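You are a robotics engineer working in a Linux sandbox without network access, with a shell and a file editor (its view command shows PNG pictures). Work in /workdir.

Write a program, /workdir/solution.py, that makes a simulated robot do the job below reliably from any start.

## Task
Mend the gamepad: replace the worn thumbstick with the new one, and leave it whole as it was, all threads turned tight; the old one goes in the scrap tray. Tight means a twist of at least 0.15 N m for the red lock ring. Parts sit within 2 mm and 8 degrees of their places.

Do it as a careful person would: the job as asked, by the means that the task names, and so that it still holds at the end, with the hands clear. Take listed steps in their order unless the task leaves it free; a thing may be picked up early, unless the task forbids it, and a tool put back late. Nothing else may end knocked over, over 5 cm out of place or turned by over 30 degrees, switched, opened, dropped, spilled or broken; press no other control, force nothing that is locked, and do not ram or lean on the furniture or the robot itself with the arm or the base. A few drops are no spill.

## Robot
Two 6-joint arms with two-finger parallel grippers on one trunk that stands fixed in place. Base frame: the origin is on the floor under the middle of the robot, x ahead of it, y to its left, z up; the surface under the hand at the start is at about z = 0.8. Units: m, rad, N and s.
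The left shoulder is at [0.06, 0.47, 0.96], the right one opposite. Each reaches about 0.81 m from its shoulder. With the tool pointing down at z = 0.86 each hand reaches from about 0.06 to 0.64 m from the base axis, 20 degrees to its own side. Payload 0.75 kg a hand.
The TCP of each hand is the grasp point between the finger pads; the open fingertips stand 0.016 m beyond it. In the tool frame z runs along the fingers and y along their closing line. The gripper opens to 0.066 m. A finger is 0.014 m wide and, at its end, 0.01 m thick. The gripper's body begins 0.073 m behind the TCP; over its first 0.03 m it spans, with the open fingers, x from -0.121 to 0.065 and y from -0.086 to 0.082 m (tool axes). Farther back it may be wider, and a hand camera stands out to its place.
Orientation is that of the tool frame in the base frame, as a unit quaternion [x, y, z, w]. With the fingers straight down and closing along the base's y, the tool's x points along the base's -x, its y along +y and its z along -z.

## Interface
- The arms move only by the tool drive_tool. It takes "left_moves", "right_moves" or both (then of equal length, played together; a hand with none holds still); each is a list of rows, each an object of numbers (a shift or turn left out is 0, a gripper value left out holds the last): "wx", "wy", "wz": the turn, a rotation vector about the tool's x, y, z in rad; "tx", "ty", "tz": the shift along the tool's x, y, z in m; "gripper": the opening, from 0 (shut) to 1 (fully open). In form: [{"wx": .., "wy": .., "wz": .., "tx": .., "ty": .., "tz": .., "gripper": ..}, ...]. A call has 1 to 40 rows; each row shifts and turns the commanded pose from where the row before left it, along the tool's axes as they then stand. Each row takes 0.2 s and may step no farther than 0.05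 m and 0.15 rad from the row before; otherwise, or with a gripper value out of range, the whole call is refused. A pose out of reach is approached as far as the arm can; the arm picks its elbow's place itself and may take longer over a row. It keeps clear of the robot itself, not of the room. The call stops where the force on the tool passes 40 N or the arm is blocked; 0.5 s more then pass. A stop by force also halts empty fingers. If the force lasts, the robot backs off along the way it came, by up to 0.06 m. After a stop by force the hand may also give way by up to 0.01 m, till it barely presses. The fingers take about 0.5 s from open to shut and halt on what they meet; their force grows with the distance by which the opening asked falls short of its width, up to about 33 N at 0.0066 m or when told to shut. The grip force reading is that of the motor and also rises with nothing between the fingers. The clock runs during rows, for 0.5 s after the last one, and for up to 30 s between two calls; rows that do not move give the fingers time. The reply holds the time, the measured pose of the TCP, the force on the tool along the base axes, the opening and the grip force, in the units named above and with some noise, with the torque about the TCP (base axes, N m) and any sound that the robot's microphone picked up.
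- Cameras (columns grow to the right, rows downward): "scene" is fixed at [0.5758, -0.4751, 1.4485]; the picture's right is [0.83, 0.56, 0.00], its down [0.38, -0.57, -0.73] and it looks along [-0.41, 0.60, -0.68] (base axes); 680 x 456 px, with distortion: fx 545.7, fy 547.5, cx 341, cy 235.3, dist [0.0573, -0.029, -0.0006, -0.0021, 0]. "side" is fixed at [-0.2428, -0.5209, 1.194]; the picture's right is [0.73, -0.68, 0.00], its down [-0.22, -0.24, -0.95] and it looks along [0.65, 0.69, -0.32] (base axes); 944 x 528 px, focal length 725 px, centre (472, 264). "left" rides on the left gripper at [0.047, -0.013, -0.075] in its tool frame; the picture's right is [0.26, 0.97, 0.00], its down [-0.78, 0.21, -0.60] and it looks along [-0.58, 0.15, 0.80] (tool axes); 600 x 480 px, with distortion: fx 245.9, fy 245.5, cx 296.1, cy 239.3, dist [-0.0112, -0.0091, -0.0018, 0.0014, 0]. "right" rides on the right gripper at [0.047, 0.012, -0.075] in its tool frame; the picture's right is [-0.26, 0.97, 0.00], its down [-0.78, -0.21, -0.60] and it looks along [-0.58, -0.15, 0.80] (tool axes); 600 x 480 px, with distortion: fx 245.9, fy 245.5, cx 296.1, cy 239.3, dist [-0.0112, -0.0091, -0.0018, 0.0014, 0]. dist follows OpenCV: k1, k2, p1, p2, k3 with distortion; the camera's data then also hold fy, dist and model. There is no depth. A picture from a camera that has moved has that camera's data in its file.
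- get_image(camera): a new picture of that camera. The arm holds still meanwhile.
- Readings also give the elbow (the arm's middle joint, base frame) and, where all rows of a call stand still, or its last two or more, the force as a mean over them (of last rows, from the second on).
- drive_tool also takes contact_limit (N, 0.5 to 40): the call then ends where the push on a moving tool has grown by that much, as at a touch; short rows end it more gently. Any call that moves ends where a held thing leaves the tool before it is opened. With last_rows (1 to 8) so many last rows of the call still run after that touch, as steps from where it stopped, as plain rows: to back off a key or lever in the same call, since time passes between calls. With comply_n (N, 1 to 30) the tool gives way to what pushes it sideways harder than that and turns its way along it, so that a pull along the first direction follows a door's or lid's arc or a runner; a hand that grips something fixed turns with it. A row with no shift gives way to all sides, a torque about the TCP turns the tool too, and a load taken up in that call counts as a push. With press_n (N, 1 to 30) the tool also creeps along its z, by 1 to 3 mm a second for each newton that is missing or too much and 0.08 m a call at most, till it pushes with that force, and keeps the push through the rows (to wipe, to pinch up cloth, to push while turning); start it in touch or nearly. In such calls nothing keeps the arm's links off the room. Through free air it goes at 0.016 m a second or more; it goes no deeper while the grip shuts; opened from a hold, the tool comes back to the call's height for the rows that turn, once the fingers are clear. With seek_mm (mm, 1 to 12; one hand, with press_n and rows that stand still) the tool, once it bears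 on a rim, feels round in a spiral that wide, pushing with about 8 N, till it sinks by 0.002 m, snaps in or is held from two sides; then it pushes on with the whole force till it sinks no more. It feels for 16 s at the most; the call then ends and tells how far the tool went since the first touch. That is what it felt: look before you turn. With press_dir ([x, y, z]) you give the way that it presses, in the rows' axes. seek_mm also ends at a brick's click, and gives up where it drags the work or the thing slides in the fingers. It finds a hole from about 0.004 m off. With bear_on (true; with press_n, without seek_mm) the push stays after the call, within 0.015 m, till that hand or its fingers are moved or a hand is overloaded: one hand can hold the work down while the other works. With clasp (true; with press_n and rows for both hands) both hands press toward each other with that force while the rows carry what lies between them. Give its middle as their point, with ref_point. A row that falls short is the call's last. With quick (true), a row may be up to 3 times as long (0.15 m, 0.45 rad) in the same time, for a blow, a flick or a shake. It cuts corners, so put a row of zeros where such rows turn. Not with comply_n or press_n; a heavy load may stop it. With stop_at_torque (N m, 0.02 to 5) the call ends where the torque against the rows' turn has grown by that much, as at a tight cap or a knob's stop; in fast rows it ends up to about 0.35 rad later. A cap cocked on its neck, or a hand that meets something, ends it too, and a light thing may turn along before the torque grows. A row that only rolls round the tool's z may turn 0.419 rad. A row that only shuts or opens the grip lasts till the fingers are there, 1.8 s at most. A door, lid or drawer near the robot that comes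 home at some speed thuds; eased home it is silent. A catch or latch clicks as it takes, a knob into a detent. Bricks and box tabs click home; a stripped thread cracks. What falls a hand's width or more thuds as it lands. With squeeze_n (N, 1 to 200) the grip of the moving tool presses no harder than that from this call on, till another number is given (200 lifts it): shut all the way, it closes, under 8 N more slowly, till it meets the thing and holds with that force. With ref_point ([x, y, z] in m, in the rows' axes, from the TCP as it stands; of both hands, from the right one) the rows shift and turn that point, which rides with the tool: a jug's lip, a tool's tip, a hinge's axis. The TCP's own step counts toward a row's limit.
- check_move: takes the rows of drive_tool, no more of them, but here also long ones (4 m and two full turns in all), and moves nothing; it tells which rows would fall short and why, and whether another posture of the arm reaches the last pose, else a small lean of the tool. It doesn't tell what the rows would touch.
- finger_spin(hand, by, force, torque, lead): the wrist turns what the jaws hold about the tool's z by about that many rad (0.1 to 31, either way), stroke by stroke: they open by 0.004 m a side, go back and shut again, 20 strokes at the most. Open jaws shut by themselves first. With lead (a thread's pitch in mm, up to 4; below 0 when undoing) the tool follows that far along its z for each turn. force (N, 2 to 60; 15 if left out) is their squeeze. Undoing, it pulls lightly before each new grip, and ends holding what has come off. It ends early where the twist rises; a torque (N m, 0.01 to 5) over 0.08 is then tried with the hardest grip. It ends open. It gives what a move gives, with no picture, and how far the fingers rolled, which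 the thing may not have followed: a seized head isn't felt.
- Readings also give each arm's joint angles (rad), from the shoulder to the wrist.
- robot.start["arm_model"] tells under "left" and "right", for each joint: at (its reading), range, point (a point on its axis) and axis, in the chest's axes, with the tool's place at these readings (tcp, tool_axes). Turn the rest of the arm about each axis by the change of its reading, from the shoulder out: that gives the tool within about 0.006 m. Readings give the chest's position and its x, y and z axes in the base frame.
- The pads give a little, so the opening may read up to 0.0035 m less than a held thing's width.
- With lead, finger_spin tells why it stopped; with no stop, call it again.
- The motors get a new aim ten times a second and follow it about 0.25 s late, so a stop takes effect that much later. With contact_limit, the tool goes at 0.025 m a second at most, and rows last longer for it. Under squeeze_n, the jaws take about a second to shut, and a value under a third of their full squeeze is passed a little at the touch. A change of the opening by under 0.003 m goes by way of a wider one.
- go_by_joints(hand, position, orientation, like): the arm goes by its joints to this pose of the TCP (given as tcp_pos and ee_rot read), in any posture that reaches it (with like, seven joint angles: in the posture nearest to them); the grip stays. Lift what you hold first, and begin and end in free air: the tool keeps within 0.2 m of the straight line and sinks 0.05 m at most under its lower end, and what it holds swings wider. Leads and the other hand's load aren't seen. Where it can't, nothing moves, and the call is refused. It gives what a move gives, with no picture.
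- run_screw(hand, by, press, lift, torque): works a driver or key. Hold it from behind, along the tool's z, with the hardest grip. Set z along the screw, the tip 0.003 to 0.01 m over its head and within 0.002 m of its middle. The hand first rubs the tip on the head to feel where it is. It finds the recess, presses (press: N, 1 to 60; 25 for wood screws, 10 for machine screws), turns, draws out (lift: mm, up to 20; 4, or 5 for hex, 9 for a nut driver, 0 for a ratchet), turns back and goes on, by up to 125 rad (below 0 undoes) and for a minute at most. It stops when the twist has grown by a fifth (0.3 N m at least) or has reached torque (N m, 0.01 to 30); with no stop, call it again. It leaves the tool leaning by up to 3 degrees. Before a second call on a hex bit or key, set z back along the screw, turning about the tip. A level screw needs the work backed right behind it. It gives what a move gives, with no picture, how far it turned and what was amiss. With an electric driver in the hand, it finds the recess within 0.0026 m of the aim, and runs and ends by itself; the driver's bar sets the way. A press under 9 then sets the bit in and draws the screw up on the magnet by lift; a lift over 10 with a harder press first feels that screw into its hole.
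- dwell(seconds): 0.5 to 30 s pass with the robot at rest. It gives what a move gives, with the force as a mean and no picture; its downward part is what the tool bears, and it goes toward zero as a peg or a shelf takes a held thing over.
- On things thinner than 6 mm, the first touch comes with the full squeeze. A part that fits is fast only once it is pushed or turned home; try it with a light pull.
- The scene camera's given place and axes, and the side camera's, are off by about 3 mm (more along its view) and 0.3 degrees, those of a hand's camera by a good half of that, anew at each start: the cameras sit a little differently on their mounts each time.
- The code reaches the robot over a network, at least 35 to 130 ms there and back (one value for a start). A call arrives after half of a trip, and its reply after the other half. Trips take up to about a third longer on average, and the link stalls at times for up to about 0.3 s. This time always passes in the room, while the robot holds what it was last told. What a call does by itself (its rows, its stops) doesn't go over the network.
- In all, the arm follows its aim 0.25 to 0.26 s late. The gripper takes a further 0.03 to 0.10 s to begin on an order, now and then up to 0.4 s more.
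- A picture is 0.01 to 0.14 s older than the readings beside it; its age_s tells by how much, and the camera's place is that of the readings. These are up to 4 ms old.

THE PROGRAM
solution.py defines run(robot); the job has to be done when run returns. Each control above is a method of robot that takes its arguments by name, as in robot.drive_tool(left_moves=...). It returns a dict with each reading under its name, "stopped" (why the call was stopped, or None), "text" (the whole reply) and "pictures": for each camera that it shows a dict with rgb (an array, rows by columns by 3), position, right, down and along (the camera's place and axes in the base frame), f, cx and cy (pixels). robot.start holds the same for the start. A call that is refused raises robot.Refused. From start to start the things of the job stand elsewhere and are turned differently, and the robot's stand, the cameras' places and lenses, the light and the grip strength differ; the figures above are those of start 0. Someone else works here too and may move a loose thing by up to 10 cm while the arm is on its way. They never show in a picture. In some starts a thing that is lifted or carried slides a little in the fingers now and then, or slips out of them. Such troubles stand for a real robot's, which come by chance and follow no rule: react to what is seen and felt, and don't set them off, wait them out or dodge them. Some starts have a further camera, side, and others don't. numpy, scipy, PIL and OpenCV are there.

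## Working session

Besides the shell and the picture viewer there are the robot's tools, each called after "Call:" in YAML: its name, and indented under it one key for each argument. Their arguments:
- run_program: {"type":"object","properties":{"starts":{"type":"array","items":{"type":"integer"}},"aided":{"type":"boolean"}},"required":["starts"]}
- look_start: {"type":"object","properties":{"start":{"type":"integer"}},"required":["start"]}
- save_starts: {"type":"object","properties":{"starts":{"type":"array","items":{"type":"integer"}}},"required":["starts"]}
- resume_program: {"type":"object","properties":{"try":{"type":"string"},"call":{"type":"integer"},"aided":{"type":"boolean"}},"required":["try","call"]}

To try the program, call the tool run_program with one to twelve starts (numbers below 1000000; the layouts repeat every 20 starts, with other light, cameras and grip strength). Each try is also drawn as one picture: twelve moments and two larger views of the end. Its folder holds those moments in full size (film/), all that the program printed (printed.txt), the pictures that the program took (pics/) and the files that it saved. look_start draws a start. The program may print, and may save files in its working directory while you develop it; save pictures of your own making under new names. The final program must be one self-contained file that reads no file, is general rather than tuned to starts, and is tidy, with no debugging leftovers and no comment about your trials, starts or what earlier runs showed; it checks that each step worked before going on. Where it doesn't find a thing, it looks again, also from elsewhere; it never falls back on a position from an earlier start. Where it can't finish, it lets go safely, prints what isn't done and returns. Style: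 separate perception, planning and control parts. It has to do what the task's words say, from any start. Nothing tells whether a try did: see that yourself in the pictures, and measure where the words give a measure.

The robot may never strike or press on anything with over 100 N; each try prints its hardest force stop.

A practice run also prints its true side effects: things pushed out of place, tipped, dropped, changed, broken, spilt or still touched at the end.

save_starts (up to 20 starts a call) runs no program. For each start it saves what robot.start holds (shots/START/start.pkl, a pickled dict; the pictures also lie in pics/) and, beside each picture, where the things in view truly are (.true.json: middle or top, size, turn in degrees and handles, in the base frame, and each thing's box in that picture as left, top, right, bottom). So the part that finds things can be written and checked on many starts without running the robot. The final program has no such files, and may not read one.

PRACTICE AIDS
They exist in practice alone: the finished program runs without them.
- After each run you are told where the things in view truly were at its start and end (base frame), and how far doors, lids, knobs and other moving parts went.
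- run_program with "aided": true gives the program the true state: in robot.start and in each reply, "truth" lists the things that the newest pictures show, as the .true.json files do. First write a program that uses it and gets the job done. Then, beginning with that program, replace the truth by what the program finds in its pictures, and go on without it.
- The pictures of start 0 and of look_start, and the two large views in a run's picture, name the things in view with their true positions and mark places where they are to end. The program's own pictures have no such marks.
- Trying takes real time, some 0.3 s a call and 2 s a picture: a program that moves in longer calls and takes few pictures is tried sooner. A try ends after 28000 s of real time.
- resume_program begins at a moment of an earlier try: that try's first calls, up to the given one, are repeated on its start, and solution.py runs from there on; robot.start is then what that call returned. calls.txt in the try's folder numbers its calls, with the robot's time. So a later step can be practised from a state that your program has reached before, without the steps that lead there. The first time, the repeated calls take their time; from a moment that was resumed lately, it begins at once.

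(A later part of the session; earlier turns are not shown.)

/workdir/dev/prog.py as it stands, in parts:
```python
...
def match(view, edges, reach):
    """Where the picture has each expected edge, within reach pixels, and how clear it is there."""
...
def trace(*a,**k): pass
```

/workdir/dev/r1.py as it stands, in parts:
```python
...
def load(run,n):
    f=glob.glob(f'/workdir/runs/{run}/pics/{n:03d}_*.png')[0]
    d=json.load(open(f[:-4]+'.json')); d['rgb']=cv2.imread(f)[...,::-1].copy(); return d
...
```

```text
truly, at the end (base frame, m): new thumbstick middle [0.119, -0.137, 0.056], turned 121.0 degrees; red lock ring middle [0.46, 0.281, 0.804], turned 137.0 degrees; black oval cover middle [0.386, 0.225, 0.806], turned -90.0 degrees; worn thumbstick middle [0.379, -0.209, 0.814], turned 89.0 degrees; pad scrap top [0.381, -0.203, 0.804], turned -90.0 degrees; scrap tray middle [0.381, -0.203, 0.811], turned -90.0 degrees; white trackball middle [0.497, 0.199, 0.818], turned -89.0 degrees; spare part block middle [0.375, -0.107, 0.806], turned -90.0 degrees; blue parts tray middle [0.497, 0.199, 0.808], turned -89.0 degrees; repair card middle [0.504, -0.16, 0.85], turned -90.0 degrees
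truly, parts that move: kitchen scale tare button slides from 0 (shut) to 2 (open) mm: -0 at the start, -0 to -0 on the way, -0 at the end; cell tester key slides from 0 (shut) to 2 (open) mm: -0 at the start, -0 to -0 on the way, -0 at the end; sprung contact slides from 0 (shut) to 5 (open) mm: -0 at the start, -0 to -0 on the way, -0 at the end; top drawer slides from 0 (shut) to 315 (open) mm: 0 at the start, 0 to 0 on the way, 0 at the end; left rear paddle slides from 0 (shut) to 1 (open) mm: -0 at the start, -0 to -0 on the way, -0 at the end; right rear paddle slides from 0 (shut) to 1 (open) mm: -0 at the start, -0 to -0 on the way, -0 at the end; second drawer slides from 0 (shut) to 315 (open) mm: 0 at the start, 0 to 0 on the way, 0 at the end
remove cover: the cover did not come free
remove cover: injected: the held thing left the tool
remove ring: injected: the held thing left the tool
scrap worn stick: injected: the held thing left the tool
plug in new stick: injected: the held thing left the tool
plug in new stick: the new thumbstick was not found
plug in new stick: the new thumbstick was not found
plug in new stick: the new thumbstick was not found
plug in new stick: the new thumbstick was not found
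plug in new stick: the new thumbstick was not found
plug in new stick: the new thumbstick was not found
plug in new stick: the new thumbstick was not found
plug in new stick: the new thumbstick was not found
Not done: plug in new stick, screw ring tight, press cover on.
calls 638 pics 148 real 2590 cpu 356 sim 1265.8

start 305: the program ran to its end; ended at 1300 s after 631 calls; force stops 0; side effects: pad stick on the floor; picture: runs/052_start305/film.png
truly, at the start (base frame, m): new thumbstick middle [0.237, 0.001, 0.82], turned -165.0 degrees; red lock ring middle [0.313, 0.071, 0.835], turned -90.0 degrees; black oval cover middle [0.313, 0.045, 0.837], turned -90.0 degrees; worn thumbstick middle [0.313, 0.071, 0.836], turned -90.0 degrees; pad scrap top [0.282, -0.203, 0.804], turned -90.0 degrees; repair card middle [0.402, -0.165, 0.85], turned -83.0 degrees; spare part block middle [0.275, -0.107, 0.806], turned -90.0 degrees; scrap tray middle [0.282, -0.203, 0.811], turned -90.0 degrees; white gamepad middle [0.317, 0.045, 0.826], turned -90.0 degrees; steel parts dish middle [0.55, -0.18, 0.821], turned -90.0 degrees; white trackball middle [0.437, 0.144, 0.818], turned -102.0 degrees; blue parts tray middle [0.437, 0.144, 0.808], turned -102.0 degrees; kitchen scale tare button middle [0.514, 0.285, 0.819], slid to -0.0 (shut 0.0, open 0.002); white battery cell middle [0.629, -0.05, 0.807], turned -90.0 degrees; purple battery cell middle [0.659, -0.05, 0.807], turned -90.0 degrees; cell tester key middle [0.638, 0.042, 0.818], slid to -0.0 (shut 0.0, open 0.002)
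truly, at the end (base frame, m): new thumbstick middle [0.119, 0.447, 0.01], turned 109.0 degrees; red lock ring middle [0.42, 0.224, 0.804], turned 177.0 degrees; black oval cover middle [0.313, 0.194, 0.806], turned -180.0 degrees; worn thumbstick middle [0.277, -0.213, 0.814], turned -91.0 degrees; pad scrap top [0.282, -0.203, 0.804], turned -90.0 degrees; scrap tray middle [0.282, -0.203, 0.811], turned -90.0 degrees; repair card middle [0.402, -0.165, 0.85], turned -83.0 degrees; kitchen scale tare button middle [0.514, 0.285, 0.819], slid to -0.0 (shut 0.0, open 0.002); spare part block middle [0.275, -0.107, 0.806], turned -90.0 degrees; white trackball middle [0.437, 0.144, 0.818], turned -102.0 degrees; blue parts tray middle [0.437, 0.144, 0.808], turned -102.0 degrees; gamepad back shell middle [0.525, 0.587, 0.821], turned -90.0 degrees; white gamepad middle [0.318, 0.045, 0.826], turned -90.0 degrees; left rear paddle middle [0.525, 0.627, 0.83], slid to -0.0 (shut 0.0, open 0.001); kitchen scale middle [0.6, 0.34, 0.809], turned -90.0 degrees
truly, parts that move: kitchen scale tare button slides from 0 (shut) to 2 (open) mm: -0 at the start, -0 to -0 on the way, -0 at the end; cell tester key slides from 0 (shut) to 2 (open) mm: -0 at the start, -0 to -0 on the way, -0 at the end; left rear paddle slides from 0 (shut) to 1 (open) mm: -0 at the start, -0 to -0 on the way, -0 at the end; sprung contact slides from 0 (shut) to 5 (open) mm: -0 at the start, -0 to -0 on the way, -0 at the end; top drawer slides from 0 (shut) to 315 (open) mm: 0 at the start, 0 to 0 on the way, 0 at the end
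remove cover: injected: the held thing left the tool
remove ring: injected: the held thing left the tool
scrap worn stick: injected: the held thing left the tool
scrap worn stick: the worn thumbstick is not in the tray
plug in new stick: the new thumbstick is not seen where it was
plug in new stick: injected: the held thing left the tool
plug in new stick: the new thumbstick was not found
plug in new stick: the new thumbstick was not found
plug in new stick: the new thumbstick was not found
plug in new stick: the new thumbstick was not found
plug in new stick: the new thumbstick was not found
plug in new stick: the new thumbstick was not found
plug in new stick: the new thumbstick was not found
Not done: plug in new stick, screw ring tight, press cover on.
calls 631 pics 151 real 2644 cpu 366 sim 1300.2

start 306: the program ran to its end; ended at 742 s after 424 calls; force stops 0; side effects: none; picture: runs/052_start306/film.png
truly, at the start (base frame, m): new thumbstick middle [0.279, 0.014, 0.82], turned -87.0 degrees; red lock ring middle [0.363, 0.021, 0.835], turned -90.0 degrees; black oval cover middle [0.363, -0.005, 0.837], turned -90.0 degrees; worn thumbstick middle [0.363, 0.021, 0.836], turned -90.0 degrees; pad scrap top [0.332, -0.253, 0.804], turned -90.0 degrees; white trackball middle [0.404, 0.183, 0.818], turned -71.0 degrees; blue parts tray middle [0.404, 0.183, 0.808], turned -71.0 degrees; white gamepad middle [0.367, -0.005, 0.826], turned -90.0 degrees; spare part block middle [0.325, -0.157, 0.806], turned -90.0 degrees; scrap tray middle [0.332, -0.253, 0.811], turned -90.0 degrees; repair card middle [0.453, -0.21, 0.85], turned -87.0 degrees; kitchen scale tare button middle [0.564, 0.235, 0.819], slid to -0.0 (shut 0.0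, open 0.002); steel parts dish middle [0.6, -0.23, 0.821], turned -90.0 degrees; grey resin ball cup middle [0.67, 0.12, 0.806], turned -90.0 degrees; kitchen scale middle [0.65, 0.29, 0.809], turned -90.0 degrees; cell tester key middle [0.688, -0.008, 0.818], slid to -0.0 (shut 0.0, open 0.002)
truly, at the end (base frame, m): new thumbstick middle [0.279, 0.014, 0.82], turned -87.0 degrees; red lock ring middle [0.319, 0.144, 0.804], turned 134.0 degrees; black oval cover middle [0.476, 0.1, 0.806], turned -92.0 degrees; worn thumbstick middle [0.563, -0.088, 0.81], turned 83.0 degrees; pad scrap top [0.332, -0.253, 0.804], turned -90.0 degrees; scrap tray middle [0.332, -0.253, 0.811], turned -90.0 degrees; white trackball middle [0.404, 0.183, 0.818], turned -71.0 degrees; spare part block middle [0.325, -0.157, 0.806], turned -90.0 degrees; repair card middle [0.453, -0.21, 0.85], turned -87.0 degrees; blue parts tray middle [0.404, 0.183, 0.808], turned -71.0 degrees; kitchen scale tare button middle [0.564, 0.235, 0.819], slid to -0.0 (shut 0.0, open 0.002); gamepad back shell middle [0.575, 0.537, 0.821], turned -90.0 degrees; left rear paddle middle [0.575, 0.577, 0.83], slid to -0.0 (shut 0.0, open 0.001)
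truly, parts that move: kitchen scale tare button slides from 0 (shut) to 2 (open) mm: -0 at the start, -0 to -0 on the way, -0 at the end; cell tester key slides from 0 (shut) to 2 (open) mm: -0 at the start, -0 to -0 on the way, -0 at the end; left rear paddle slides from 0 (shut) to 1 (open) mm: -0 at the start, -0 to -0 on the way, -0 at the end; sprung contact slides from 0 (shut) to 5 (open) mm: -0 at the start, -0 to -0 on the way, -0 at the end; top drawer slides from 0 (shut) to 315 (open) mm: 0 at the start, 0 to 0 on the way, 0 at the end
remove cover: injected: the held thing left the tool
remove ring: injected: the held thing left the tool
scrap worn stick: injected: the held thing left the tool
scrap worn stick: the worn thumbstick was not found
scrap worn stick: the worn thumbstick is not in the tray
scrap worn stick: the worn thumbstick is not seen where it was
scrap worn stick: the worn thumbstick is not in the tray
scrap worn stick: the worn thumbstick is not seen where it was
scrap worn stick: the worn thumbstick is not in the tray
scrap worn stick: the fingers shut to 24 mm on the worn thumbstick, not to 20
scrap worn stick: the worn thumbstick is not seen where it was
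Not done: scrap worn stick, plug in new stick, screw ring tight, press cover on.
calls 424 pics 82 real 1641 cpu 233 sim 741.6

start 307: the program ran to its end; ended at 1232 s after 588 calls; force stops 0; side effects: pad worn was dropped, not set down; picture: runs/052_start307/film.png
truly, at the start (base frame, m): new thumbstick middle [0.233, 0.086, 0.82], turned 49.0 degrees; red lock ring middle [0.313, 0.171, 0.835], turned -90.0 degrees; black oval cover middle [0.313, 0.145, 0.837], turned -90.0 degrees; worn thumbstick middle [0.313, 0.171, 0.836], turned -90.0 degrees; pad scrap top [0.282, -0.103, 0.804], turned -90.0 degrees; spare part block middle [0.275, -0.007, 0.806], turned -90.0 degrees; repair card middle [0.387, -0.072, 0.85], turned -90.0 degrees; scrap tray middle [0.282, -0.103, 0.811], turned -90.0 degrees; white gamepad middle [0.317, 0.145, 0.826], turned -90.0 degrees; steel parts dish middle [0.55, -0.08, 0.821], turned -90.0 degrees; white trackball middle [0.43, 0.261, 0.818], turned -87.0 degrees; blue parts tray middle [0.43, 0.261, 0.808], turned -87.0 degrees; kitchen scale tare button middle [0.514, 0.385, 0.819], slid to -0.0 (shut 0.0, open 0.002); white battery cell middle [0.629, 0.05, 0.807], turned -90.0 degrees; cell tester key middle [0.638, 0.142, 0.818], slid to -0.0 (shut 0.0, open 0.002); purple battery cell middle [0.659, 0.05, 0.807], turned -90.0 degrees
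truly, at the end (base frame, m): 
truly, parts that move: kitchen scale tare button slides from 0 (shut) to 2 (open) mm: -0 at the start, -0 to -0 on the way, -0 at the end; cell tester key slides from 0 (shut) to 2 (open) mm: -0 at the start, -0 to -0 on the way, -0 at the end; sprung contact slides from 0 (shut) to 5 (open) mm: -0 at the start, -0 to -0 on the way, -0 at the end
remove cover: injected: the held thing left the tool
remove cover: something is in the way of the fingers at the cover
remove cover: something is in the way of the fingers at the cover
remove cover: something is in the way of the fingers at the cover
remove cover: something is in the way of the fingers at the cover
remove cover: something is in the way of the fingers at the cover
remove ring: injected: the held thing left the tool
scrap worn stick: injected: the held thing left the tool
scrap worn stick: the worn thumbstick was not found
scrap worn stick: the worn thumbstick is not in the tray
scrap worn stick: the worn thumbstick is not seen where it was
scrap worn stick: the worn thumbstick was not found
scrap worn stick: the worn thumbstick is not in the tray
scrap worn stick: the worn thumbstick is not seen where it was
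scrap worn stick: the worn thumbstick was not found
scrap worn stick: the worn thumbstick was not found
Not done: scrap worn stick, plug in new stick, screw ring tight, press cover on.
calls 588 pics 130 real 2959 cpu 711 sim 1231.7

start 308: the program ran to its end; ended at 1494 s after 821 calls; force stops 0; side effects: none; picture: runs/052_start308/film.png
truly, at the start (base frame, m): new thumbstick middle [0.255, -0.1, 0.825], turned -80.0 degrees; red lock ring middle [0.313, 0.071, 0.835], turned -90.0 degrees; black oval cover middle [0.313, 0.045, 0.837], turned -90.0 degrees; worn thumbstick middle [0.313, 0.071, 0.836], turned -90.0 degrees; pad scrap top [0.282, -0.203, 0.804], turned -90.0 degrees; white gamepad middle [0.317, 0.045, 0.826], turned -90.0 degrees; white trackball middle [0.361, 0.188, 0.818], turned -103.0 degrees; blue parts tray middle [0.361, 0.188, 0.808], turned -103.0 degrees; repair card middle [0.404, -0.16, 0.85], turned -90.0 degrees; scrap tray middle [0.282, -0.203, 0.811], turned -90.0 degrees; spare part block middle [0.255, -0.1, 0.806], turned -80.0 degrees; kitchen scale tare button middle [0.514, 0.285, 0.819], slid to -0.0 (shut 0.0, open 0.002); grey resin ball cup middle [0.62, 0.17, 0.806], turned -90.0 degrees; cell tester key middle [0.638, 0.042, 0.818], slid to -0.0 (shut 0.0, open 0.002); steel parts dish middle [0.55, -0.18, 0.821], turned -90.0 degrees; sprung contact middle [0.669, 0.095, 0.824], slid to -0.0 (shut 0.0, open 0.005)
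truly, at the end (base frame, m): new thumbstick middle [0.312, 0.072, 0.836], turned -89.0 degrees; red lock ring middle [0.312, 0.072, 0.835], turned 116.0 degrees; black oval cover middle [0.313, 0.046, 0.837], turned -88.0 degrees; worn thumbstick middle [0.286, -0.218, 0.814], turned -3.0 degrees; pad scrap top [0.282, -0.207, 0.804], turned -91.0 degrees; scrap tray middle [0.282, -0.207, 0.811], turned -91.0 degrees; white trackball middle [0.361, 0.188, 0.818], turned -103.0 degrees; blue parts tray middle [0.361, 0.188, 0.808], turned -103.0 degrees; repair card middle [0.404, -0.16, 0.85], turned -90.0 degrees; kitchen scale tare button middle [0.514, 0.285, 0.819], slid to -0.0 (shut 0.0, open 0.002); spare part block middle [0.255, -0.1, 0.806], turned -80.0 degrees; white gamepad middle [0.317, 0.046, 0.826], turned -89.0 degrees; kitchen scale middle [0.6, 0.34, 0.809], turned -90.0 degrees; steel parts dish middle [0.55, -0.18, 0.821], turned -90.0 degrees
truly, parts that move: kitchen scale tare button slides from 0 (shut) to 2 (open) mm: -0 at the start, -0 to -0 on the way, -0 at the end; cell tester key slides from 0 (shut) to 2 (open) mm: -0 at the start, -0 to -0 on the way, -0 at the end; sprung contact slides from 0 (shut) to 5 (open) mm: -0 at the start, -0 to -0 on the way, -0 at the end; left rear paddle slides from 0 (shut) to 1 (open) mm: -0 at the start, -0 to -0 on the way, -0 at the end; second drawer slides from 0 (shut) to 315 (open) mm: 0 at the start, 0 to 0 on the way, 0 at the end
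remove cover: injected: the held thing left the tool
remove ring: injected: the held thing left the tool
scrap worn stick: injected: the held thing left the tool
scrap worn stick: the worn thumbstick was not found
scrap worn stick: the worn thumbstick was not found
scrap worn stick: the worn thumbstick is not in the tray
plug in new stick: injected: the held thing left the tool
plug in new stick: no hand can take the new thumbstick to its place
screw ring tight: injected: the held thing left the tool
press cover on: injected: the held thing left the tool
The gamepad is mended.
calls 821 pics 157 real 3461 cpu 636 sim 1493.6

start 309: the program ran to its end; ended at 980 s after 699 calls; force stops 0; side effects: none; picture: runs/052_start309/film.png
truly, at the start (base frame, m): new thumbstick middle [0.384, 0.223, 0.82], turned 54.0 degrees; red lock ring middle [0.363, 0.121, 0.835], turned -90.0 degrees; black oval cover middle [0.363, 0.095, 0.837], turned -90.0 degrees; worn thumbstick middle [0.363, 0.121, 0.836], turned -90.0 degrees; pad scrap top [0.332, -0.153, 0.804], turned -90.0 degrees; repair card middle [0.445, -0.109, 0.85], turned -85.0 degrees; spare part block middle [0.325, -0.057, 0.806], turned -90.0 degrees; scrap tray middle [0.332, -0.153, 0.811], turned -90.0 degrees; white gamepad middle [0.367, 0.095, 0.826], turned -90.0 degrees; white trackball middle [0.362, 0.292, 0.818], turned -102.0 degrees; blue parts tray middle [0.362, 0.292, 0.808], turned -102.0 degrees; steel parts dish middle [0.6, -0.13, 0.821], turned -90.0 degrees; kitchen scale tare button middle [0.564, 0.335, 0.819], slid to -0.0 (shut 0.0, open 0.002); white battery cell middle [0.679, 0.0, 0.807], turned -90.0 degrees; purple battery cell middle [0.709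, 0.0, 0.807], turned -90.0 degrees; cell tester key middle [0.688, 0.092, 0.818], slid to -0.0 (shut 0.0, open 0.002)
truly, at the end (base frame, m): new thumbstick middle [0.362, 0.122, 0.836], turned 91.0 degrees; red lock ring middle [0.362, 0.122, 0.835], turned 57.0 degrees; black oval cover middle [0.362, 0.096, 0.837], turned -90.0 degrees; worn thumbstick middle [0.344, -0.149, 0.814], turned 115.0 degrees; pad scrap top [0.33, -0.153, 0.804], turned -89.0 degrees; white trackball middle [0.362, 0.292, 0.818], turned -102.0 degrees; blue parts tray middle [0.362, 0.292, 0.808], turned -102.0 degrees; scrap tray middle [0.33, -0.153, 0.811], turned -89.0 degrees; kitchen scale tare button middle [0.564, 0.335, 0.819], slid to -0.0 (shut 0.0, open 0.002); white gamepad middle [0.366, 0.096, 0.826], turned -90.0 degrees; repair card middle [0.445, -0.109, 0.85], turned -85.0 degrees; spare part block middle [0.325, -0.057, 0.806], turned -90.0 degrees
truly, parts that move: kitchen scale tare button slides from 0 (shut) to 2 (open) mm: -0 at the start, -0 to -0 on the way, -0 at the end; cell tester key slides from 0 (shut) to 2 (open) mm: -0 at the start, -0 to -0 on the way, -0 at the end; sprung contact slides from 0 (shut) to 5 (open) mm: -0 at the start, -0 to -0 on the way, -0 at the end; top drawer slides from 0 (shut) to 315 (open) mm: 0 at the start, 0 to 0 on the way, 0 at the end
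remove cover: injected: the held thing left the tool
remove ring: injected: the held thing left the tool
scrap worn stick: injected: the held thing left the tool
plug in new stick: injected: the held thing left the tool
plug in new stick: no hand can take the new thumbstick to its place
screw ring tight: injected: the held thing left the tool
press cover on: the cover is not seen where it was
press cover on: injected: the held thing left the tool
The gamepad is mended.
calls 699 pics 112 real 1579 cpu 96 sim 980.0

start 310: the program ran to its end; ended at 1214 s after 537 calls; force stops 0; side effects: none; picture: runs/052_start310/film.png
truly, at the start (base frame, m): new thumbstick middle [0.247, -0.018, 0.82], turned 125.0 degrees; red lock ring middle [0.313, 0.121, 0.835], turned -90.0 degrees; black oval cover middle [0.313, 0.095, 0.837], turned -90.0 degrees; worn thumbstick middle [0.313, 0.121, 0.836], turned -90.0 degrees; pad scrap top [0.282, -0.153, 0.804], turned -90.0 degrees; repair card middle [0.407, -0.112, 0.85], turned -92.0 degrees; scrap tray middle [0.282, -0.153, 0.811], turned -90.0 degrees; spare part block middle [0.275, -0.057, 0.806], turned -90.0 degrees; white gamepad middle [0.317, 0.095, 0.826], turned -90.0 degrees; steel parts dish middle [0.55, -0.13, 0.821], turned -90.0 degrees; white trackball middle [0.44, 0.185, 0.818], turned -114.0 degrees; blue parts tray middle [0.44, 0.185, 0.808], turned -114.0 degrees; kitchen scale tare button middle [0.514, 0.335, 0.819], slid to -0.0 (shut 0.0, open 0.002); white battery cell middle [0.629, 0.0, 0.807], turned -90.0 degrees; purple battery cell middle [0.659, 0.0, 0.807], turned -90.0 degrees; lab beaker middle [0.71, -0.145, 0.847], turned -90.0 degrees
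truly, at the end (base frame, m): new thumbstick middle [0.205, 0.084, 0.056], turned 28.0 degrees; red lock ring middle [0.44, 0.106, 0.804], turned 36.0 degrees; black oval cover middle [0.317, 0.233, 0.806], turned -174.0 degrees; worn thumbstick middle [0.293, -0.145, 0.814], turned 103.0 degrees; pad scrap top [0.282, -0.152, 0.804], turned -90.0 degrees; kitchen scale tare button middle [0.514, 0.335, 0.819], slid to -0.0 (shut 0.0, open 0.002); scrap tray middle [0.282, -0.152, 0.811], turned -90.0 degrees; white trackball middle [0.44, 0.185, 0.818], turned -114.0 degrees; blue parts tray middle [0.44, 0.185, 0.808], turned -114.0 degrees; white gamepad middle [0.316, 0.096, 0.826], turned -90.0 degrees; repair card middle [0.407, -0.112, 0.85], turned -92.0 degrees; kitchen scale middle [0.6, 0.39, 0.809], turned -90.0 degrees; spare part block middle [0.275, -0.057, 0.806], turned -90.0 degrees; gamepad back shell middle [0.525, 0.637, 0.821], turned -90.0 degrees
truly, parts that move: kitchen scale tare button slides from 0 (shut) to 2 (open) mm: -0 at the start, -0 to -0 on the way, -0 at the end; cell tester key slides from 0 (shut) to 2 (open) mm: -0 at the start, -0 to -0 on the way, -0 at the end; sprung contact slides from 0 (shut) to 5 (open) mm: -0 at the start, -0 to -0 on the way, -0 at the end
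remove cover: injected: the held thing left the tool
remove ring: injected: the held thing left the tool
remove ring: something is in the way of the fingers at the lock ring
remove ring: something is in the way of the fingers at the lock ring
scrap worn stick: injected: the held thing left the tool
plug in new stick: injected: the held thing left the tool
plug in new stick: the new thumbstick was not found
plug in new stick: the new thumbstick was not found
plug in new stick: the new thumbstick was not found
plug in new stick: the new thumbstick was not found
plug in new stick: the new thumbstick was not found
plug in new stick: the new thumbstick was not found
plug in new stick: the new thumbstick was not found
plug in new stick: the new thumbstick was not found
Not done: plug in new stick, screw ring tight, press cover on.
calls 537 pics 138 real 2621 cpu 423 sim 1213.8

start 311: the program ran to its end; ended at 1733 s after 1362 calls; force stops 0; side effects: none; picture: runs/052_start311/film.png
truly, at the start (base frame, m): new thumbstick middle [0.549, 0.056, 0.82], turned -82.0 degrees; red lock ring middle [0.413, 0.121, 0.835], turned -90.0 degrees; black oval cover middle [0.413, 0.095, 0.837], turned -90.0 degrees; worn thumbstick middle [0.413, 0.121, 0.836], turned -90.0 degrees; pad scrap top [0.382, -0.153, 0.804], turned -90.0 degrees; spare part block middle [0.375, -0.057, 0.806], turned -90.0 degrees; scrap tray middle [0.382, -0.153, 0.811], turned -90.0 degrees; repair card middle [0.501, -0.117, 0.85], turned -84.0 degrees; white gamepad middle [0.417, 0.095, 0.826], turned -90.0 degrees; steel parts dish middle [0.65, -0.13, 0.821], turned -90.0 degrees; white trackball middle [0.517, 0.282, 0.818], turned -56.0 degrees; blue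 parts tray middle [0.517, 0.282, 0.808], turned -56.0 degrees; white battery cell middle [0.729, 0.0, 0.807], turned -90.0 degrees
truly, at the end (base frame, m): new thumbstick middle [0.409, 0.13, 0.846], turned -86.0 degrees; red lock ring middle [0.52, 0.154, 0.804], turned -30.0 degrees; black oval cover middle [0.385, 0.275, 0.806], turned -91.0 degrees; worn thumbstick middle [0.394, -0.166, 0.814], turned -127.0 degrees; pad scrap top [0.382, -0.155, 0.804], turned -90.0 degrees; scrap tray middle [0.382, -0.155, 0.811], turned -90.0 degrees; white trackball middle [0.517, 0.282, 0.818], turned -56.0 degrees; blue parts tray middle [0.517, 0.282, 0.808], turned -56.0 degrees; white gamepad middle [0.415, 0.105, 0.834], turned -86.0 degrees; repair card middle [0.501, -0.117, 0.85], turned -84.0 degrees; spare part block middle [0.375, -0.057, 0.806], turned -90.0 degrees
truly, parts that move: kitchen scale tare button slides from 0 (shut) to 2 (open) mm: -0 at the start, -0 to -0 on the way, -0 at the end; cell tester key slides from 0 (shut) to 2 (open) mm: -0 at the start, -0 to -0 on the way, -0 at the end; sprung contact slides from 0 (shut) to 5 (open) mm: -0 at the start, -0 to -0 on the way, -0 at the end; top drawer slides from 0 (shut) to 315 (open) mm: 0 at the start, 0 to 0 on the way, 0 at the end
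remove cover: injected: the held thing left the tool
remove ring: injected: the held thing left the tool
scrap worn stick: injected: the held thing left the tool
scrap worn stick: the worn thumbstick is not in the tray
plug in new stick: injected: the held thing left the tool
screw ring tight: injected: the held thing left the tool
screw ring tight: something blocks the left hand
screw ring tight: the lock ring stuck 5 mm over its place
screw ring tight: the lock ring stuck 5 mm over its place
screw ring tight: the lock ring is not seen where it was
screw ring tight: something is in the way of the fingers at the lock ring
screw ring tight: the fingers shut to 4 mm on the lock ring, not to 14
screw ring tight: the lock ring stuck 6 mm over its place
screw ring tight: something is in the way of the fingers at the lock ring
Not done: screw ring tight, press cover on.
calls 1362 pics 240 real 3477 cpu 334 sim 1732.7

start 312: the program ran to its end; ended at 1478 s after 577 calls; force stops 0; side effects: none; picture: runs/052_start312/film.png
truly, at the start (base frame, m): new thumbstick middle [0.215, -0.159, 0.82], turned 134.0 degrees; red lock ring middle [0.313, 0.071, 0.835], turned -90.0 degrees; black oval cover middle [0.313, 0.045, 0.837], turned -90.0 degrees; worn thumbstick middle [0.313, 0.071, 0.836], turned -90.0 degrees; pad scrap top [0.282, -0.203, 0.804], turned -90.0 degrees; repair card middle [0.411, -0.175, 0.85], turned -90.0 degrees; white gamepad middle [0.317, 0.045, 0.826], turned -90.0 degrees; scrap tray middle [0.282, -0.203, 0.811], turned -90.0 degrees; spare part block middle [0.275, -0.107, 0.806], turned -90.0 degrees; steel parts dish middle [0.55, -0.18, 0.821], turned -90.0 degrees; white trackball middle [0.401, 0.234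, 0.818], turned -105.0 degrees; blue parts tray middle [0.401, 0.234, 0.808], turned -105.0 degrees; white battery cell middle [0.629, -0.05, 0.807], turned -90.0 degrees; kitchen scale tare button middle [0.514, 0.285, 0.819], slid to -0.0 (shut 0.0, open 0.002); lab beaker middle [0.71, -0.195, 0.847], turned -90.0 degrees; purple battery cell middle [0.659, -0.05, 0.807], turned -90.0 degrees
truly, at the end (base frame, m): new thumbstick middle [0.215, -0.159, 0.82], turned 134.0 degrees; red lock ring middle [0.299, 0.192, 0.804], turned 29.0 degrees; black oval cover middle [0.424, 0.061, 0.806], turned -92.0 degrees; worn thumbstick middle [0.52, 0.176, 0.81], turned -35.0 degrees; pad scrap top [0.282, -0.203, 0.804], turned -90.0 degrees; scrap tray middle [0.282, -0.203, 0.811], turned -90.0 degrees; white trackball middle [0.401, 0.234, 0.818], turned -105.0 degrees; blue parts tray middle [0.401, 0.234, 0.808], turned -105.0 degrees; repair card middle [0.411, -0.175, 0.85], turned -90.0 degrees; kitchen scale tare button middle [0.514, 0.285, 0.819], slid to -0.0 (shut 0.0, open 0.002); spare part block middle [0.275, -0.107, 0.806], turned -90.0 degrees; gamepad back shell middle [0.525, 0.587, 0.821], turned -90.0 degrees; left rear paddle middle [0.525, 0.627, 0.83], slid to -0.0 (shut 0.0, open 0.001); white gamepad middle [0.316, 0.046, 0.826], turned -90.0 degrees; kitchen scale middle [0.6, 0.34, 0.809], turned -90.0 degrees; steel parts dish middle [0.55, -0.18, 0.821], turned -90.0 degrees
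truly, parts that move: kitchen scale tare button slides from 0 (shut) to 2 (open) mm: -0 at the start, -0 to -0 on the way, -0 at the end; cell tester key slides from 0 (shut) to 2 (open) mm: -0 at the start, -0 to -0 on the way, -0 at the end; left rear paddle slides from 0 (shut) to 1 (open) mm: -0 at the start, -0 to -0 on the way, -0 at the end; sprung contact slides from 0 (shut) to 5 (open) mm: -0 at the start, -0 to -0 on the way, -0 at the end
remove cover: injected: the held thing left the tool
remove ring: injected: the held thing left the tool
remove ring: the lock ring is not seen where it was
remove ring: the lock ring is not seen where it was
scrap worn stick: injected: the held thing left the tool
scrap worn stick: the worn thumbstick was not found
scrap worn stick: the worn thumbstick was not found
scrap worn stick: the worn thumbstick was not found
scrap worn stick: the worn thumbstick was not found
scrap worn stick: the worn thumbstick was not found
scrap worn stick: the worn thumbstick was not found
scrap worn stick: the worn thumbstick was not found
scrap worn stick: the worn thumbstick was not found
Not done: scrap worn stick, plug in new stick, screw ring tight, press cover on.
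calls 577 pics 162 real 3792 cpu 1323 sim 1477.9
```

```bash
cd /workdir; for r in runs/0{37,40,41,42,44,45,46,47,48,49,50}_*; do grep -H "left the tool\|slipped out" $r/printed.txt | sed "s/runs\///; s/\/printed.txt//; s/stopped in //; s/the held thing.*//" | tr '\n' ' '; grep -q "left the tool\|slipped out" $r/printed.txt && grep "mended\|Not done" $r/printed.txt | cut -c1-30; done; ls -d runs/0{37,40,41,42,44,45,46,47,48,49,50}_* | wc -l
cat > dev/drops.py <<'E'
import pickle,glob,re,sys,numpy as np
N={'cover':'black oval cover','lock ring':'red lock ring'}
for d in sorted(glob.glob(f'/workdir/runs/{sys.argv[1]}*')):
    log=pickle.load(open(d+'/log.pkl','rb')); c=[t for t in log[0][2]['truth'] if t['name']=='black oval cover'][0]['centre']
    for l in open(d+'/trace.txt'):
        m=re.match(r'(\d+) DROP (.*?) \[(.*?)\] h(\S+) s(\S+)',l)
        if m and (len(sys.argv)<3 or sys.argv[2] in m[2]):
            n=int(m[1]); t=next((t for e in log[n+3:n+60] for t in e[2].get('truth') or [] if t['name']==N.get(m[2],m[2])),None)
            print(d[-3:],n,m[2][:9],np.array(m[3].split(),float).round(),'s',m[5],'->',t and (((np.array(t['centre'])-[c[0],c[1],.8])*1e3).round(),t['tilt']))
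E
python dev/drops.py 052 stick
```

```text
037_start130:remove cover: row 1 (left hand):  Not done: screw ring tight, pr
037_start133:press cover on: row 11 (left hand):  The gamepad is mended.
037_start139:remove cover: row 8 (left hand):  Not done: plug in new stick, s
037_start142:plug in new stick: row 1 (left hand):  037_start142:plug in new stick: row 1 (left hand):  Not done: plug in new stick, s
040_start151:screw ring tight: row 1 (left hand):  The gamepad is mended.
041_start209:press cover on: row 9 (left hand):  Not done: press cover on.
044_start223:remove cover: row 11 (left hand):  The gamepad is mended.
046_start250:remove cover: row 2 (left hand):  046_start250:remove cover: row 20 (left hand):  The gamepad is mended.
046_start252:press cover on: row 11 (left hand):  The gamepad is mended.
049_start288:remove cover: row 11 (left hand):  The gamepad is mended.
050_start296:press cover on: row 8 (left hand):  Not done: press cover on.
132
301 292 worn thum [  -9. -209.   67.] s 17.8 -> (array([  24., -139.,   10.]), 90)
302 259 worn thum [ 12. -11.  53.] s 6.9 -> (array([79.,  4., 17.]), 44)
302 450 new thumb [134. 109.  76.] s 91.5 -> (array([135., 150.,  10.]), 90)
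303 308 worn thum [ -10. -202.   60.] s 1.8 -> (array([  14., -141.,   10.]), 90)
304 388 worn thum [ -16. -232.   63.] s 19.9 -> (array([ -34., -254.,   14.]), 90)
304 422 new thumb [-46. -87.  65.] s 3.8 -> (array([-294., -182., -744.]), 90)
305 330 worn thum [ 12. -20.  52.] s 9.6 -> (array([159.,  59.,  10.]), 90)
305 441 new thumb [-77.  26.  52.] s 51.8 -> (array([-194.,  402., -790.]), 90)
306 300 worn thum [ 16. -28.  49.] s 8.8 -> (array([200., -83.,  10.]), 90)
307 408 worn thum [ -24. -200.   65.] s 33.3 -> None
308 281 worn thum [ 14. -35.  63.] s 9.5 -> (array([228.,  43.,  10.]), 90)
308 448 new thumb [ -9. -59.  71.] s 1.8 -> (array([   2., -187.,   10.]), 90)
309 247 worn thum [ -12. -226.   59.] s 19.8 -> (array([ -19., -244.,   14.]), 90)
309 279 new thumb [ 6. 40. 52.] s 0.5 -> (array([21., 10., 44.]), 97)
310 293 worn thum [ -12. -221.   62.] s 18.8 -> (array([ -20., -240.,   14.]), 90)
310 321 new thumb [-15. -36.  76.] s 2.1 -> (array([-108.,  -11., -744.]), 90)
311 310 worn thum [ 4. 36. 78.] s 3.0 -> (array([ 3., 21., 37.]), 69)
311 416 new thumb [38. 11. 58.] s 0.7 -> (array([38., 10., 51.]), 0)
312 329 worn thum [  8. -10.  51.] s 9.7 -> (array([207., 131.,  10.]), 90)
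```

```bash
cd /workdir; show(){ awk -v a=$2 -v b=$3 '$1>=a && $1<=b' runs/052_start$1/trace.txt | grep -E 'DROP|plan|TROUBLE|TRUTH|  fit (cover|lock)|find' | grep -v 'find .* 0\.[0-4][0-9] \[' | sed -E 's/\] h([-0-9.]+) s([0-9.]+) \[.*/] h\1 s\2/' | cut -c1-105 | head -${4:-30}; }; python dev/drops.py 052 | grep -E "^(307.*cover|302.*lock|310.*lock|311.*lock)"; echo 307; show 307 60 200 16; echo 302; n=$(grep "DROP lock" runs/052_start302/trace.txt | tail -1 | cut -d' ' -f1); show 302 $n 999 24
```

```text
302 204 lock ring [-6. 80. 70.] s 1.6 -> (array([ -3., 116.,   7.]), 173)
302 685 lock ring [-19. 128.  48.] s 14.3 -> (array([-20., 128.,   4.]), 180)
307 79 cover [53. -6. 67.] s 0.8 -> (array([121.,  -7.,   6.]), 180)
310 200 lock ring [61.  3. 62.] s 2.8 -> (array([127.,  11.,   4.]), 180)
311 208 lock ring [36. 30. 71.] s 0.9 -> (array([38., 29., 38.]), 9)
311 501 lock ring [80. 31. 58.] s 1.4 -> (array([102.,  54.,   4.]), 180)
307
73   fit cover 0.70 338 [ 0.4 -0.7 51.6] h0.3 s1.2
78   fit cover 0.81 369 [ 1.8 -1.2 68.6] h0.1 s1.3
79 DROP cover [52.7 -6.2 66.8] h0.4 s0.8
81 TROUBLE injected: the held thing left the tool
91 find cover 0.80 0.57 [124.1  -5.3  -4.7] h7.6 s18.5 621
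91 find cover 0.65 0.57 [124.   -5.3  -4.7] h-172.5 s18.3 621
91 find cover 0.45 0.57 [124.   -5.3  -4.5] h7.5 s18.3 621
91 find cover 0.58 0.56 [124.1  -5.7  -4.7] h-172.5 s18.7 621
91 find cover 0.43 0.56 [124.   -5.2  -4.5] h-172.4 s18.3 621
91 find cover 0.80 0.57 [124.1  -5.3  -4.7] h7.6 s18.5 621
91 find cover 0.65 0.57 [124.   -5.3  -4.7] h-172.5 s18.3 621
91 find cover 0.45 0.57 [124.   -5.3  -4.5] h7.5 s18.3 621
91 find cover 0.91 0.66 [-30.4 -17.1  -0.4] h-2.8 s6.7 58
91 find cover 0.63 0.58 [ 5.1 -0.6 17. ] h-10.5 s11.1 57
91 find cover 0.65 0.50 [-2.1  2.  20. ] h1.6 s6.4 92
91 plan cover left 1.76 51.68 [117.7  -6.4  14.8] h-82.3 s161.5
302
685 DROP lock ring [-19.  128.5  47.7] h-85.7 s14.3
687 TROUBLE injected: the held thing left the tool
697 find lock ring 0.67 0.63 [-20.2 128.7  -7.5] h-47.8 s2.2 342
697 find lock ring 0.78 0.60 [-20.3 128.8  -7.8] h15.7 s2.0 342
697 find lock ring 0.58 0.60 [-20.2 128.8  -7.6] h48.8 s2.2 342
697 find lock ring 0.57 0.62 [-20.3 128.7  -7.7] h83.6 s2.0 342
697 find lock ring 0.54 0.63 [-19.7 130.2  -4.5] h-71.1 s16.6 328
697 find lock ring 0.56 0.61 [-20.2 128.7  -7.6] h115.1 s2.0 342
697 find lock ring 0.54 0.64 [-19.7 130.2  -4.5] h-70.1 s16.5 328
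697 find lock ring 0.48 0.64 [-19.7 130.   -3.4] h-131.1 s17.6 320
697 find lock ring 0.50 0.56 [-19.1 127.8  -3.2] h141.8 s16.3 320
697 find lock ring 0.50 0.64 [-19.8 130.1  -4.5] h-99.7 s16.8 329
697 find lock ring 0.78 0.60 [-20.3 128.8  -7.8] h15.7 s2.0 342
697 find lock ring 0.58 0.60 [-20.2 128.8  -7.6] h48.8 s2.2 342
697 find lock ring 0.57 0.62 [-20.3 128.7  -7.7] h83.6 s2.0 342
697 find lock ring 0.54 0.64 [-19.7 130.2  -4.5] h-70.1 s16.5 328
697 find lock ring 0.54 0.63 [-19.7 130.2  -4.5] h-71.1 s16.6 328
697 find lock ring 0.56 0.61 [-20.2 128.7  -7.6] h115.1 s2.0 342
697 find lock ring 0.50 0.64 [-19.8 130.1  -4.5] h-99.7 s16.8 329
697 find lock ring 0.50 0.56 [-19.1 127.8  -3.2] h141.8 s16.3 320
697 find lock ring 0.47 0.64 [-19.8 130.1  -3.5] h-151.0 s17.7 323
697 plan lock ring left 0.06 44.60 [-20.4 128.1  11.2] h94.7 s178.0
699   fit lock ring 0.71 160 [-19.9 128.4  -5.9] h-90.1 s8.0
701   fit lock ring 0.46 203 [-19.8 127.4  -2.6] h-93.6 s16.2
```

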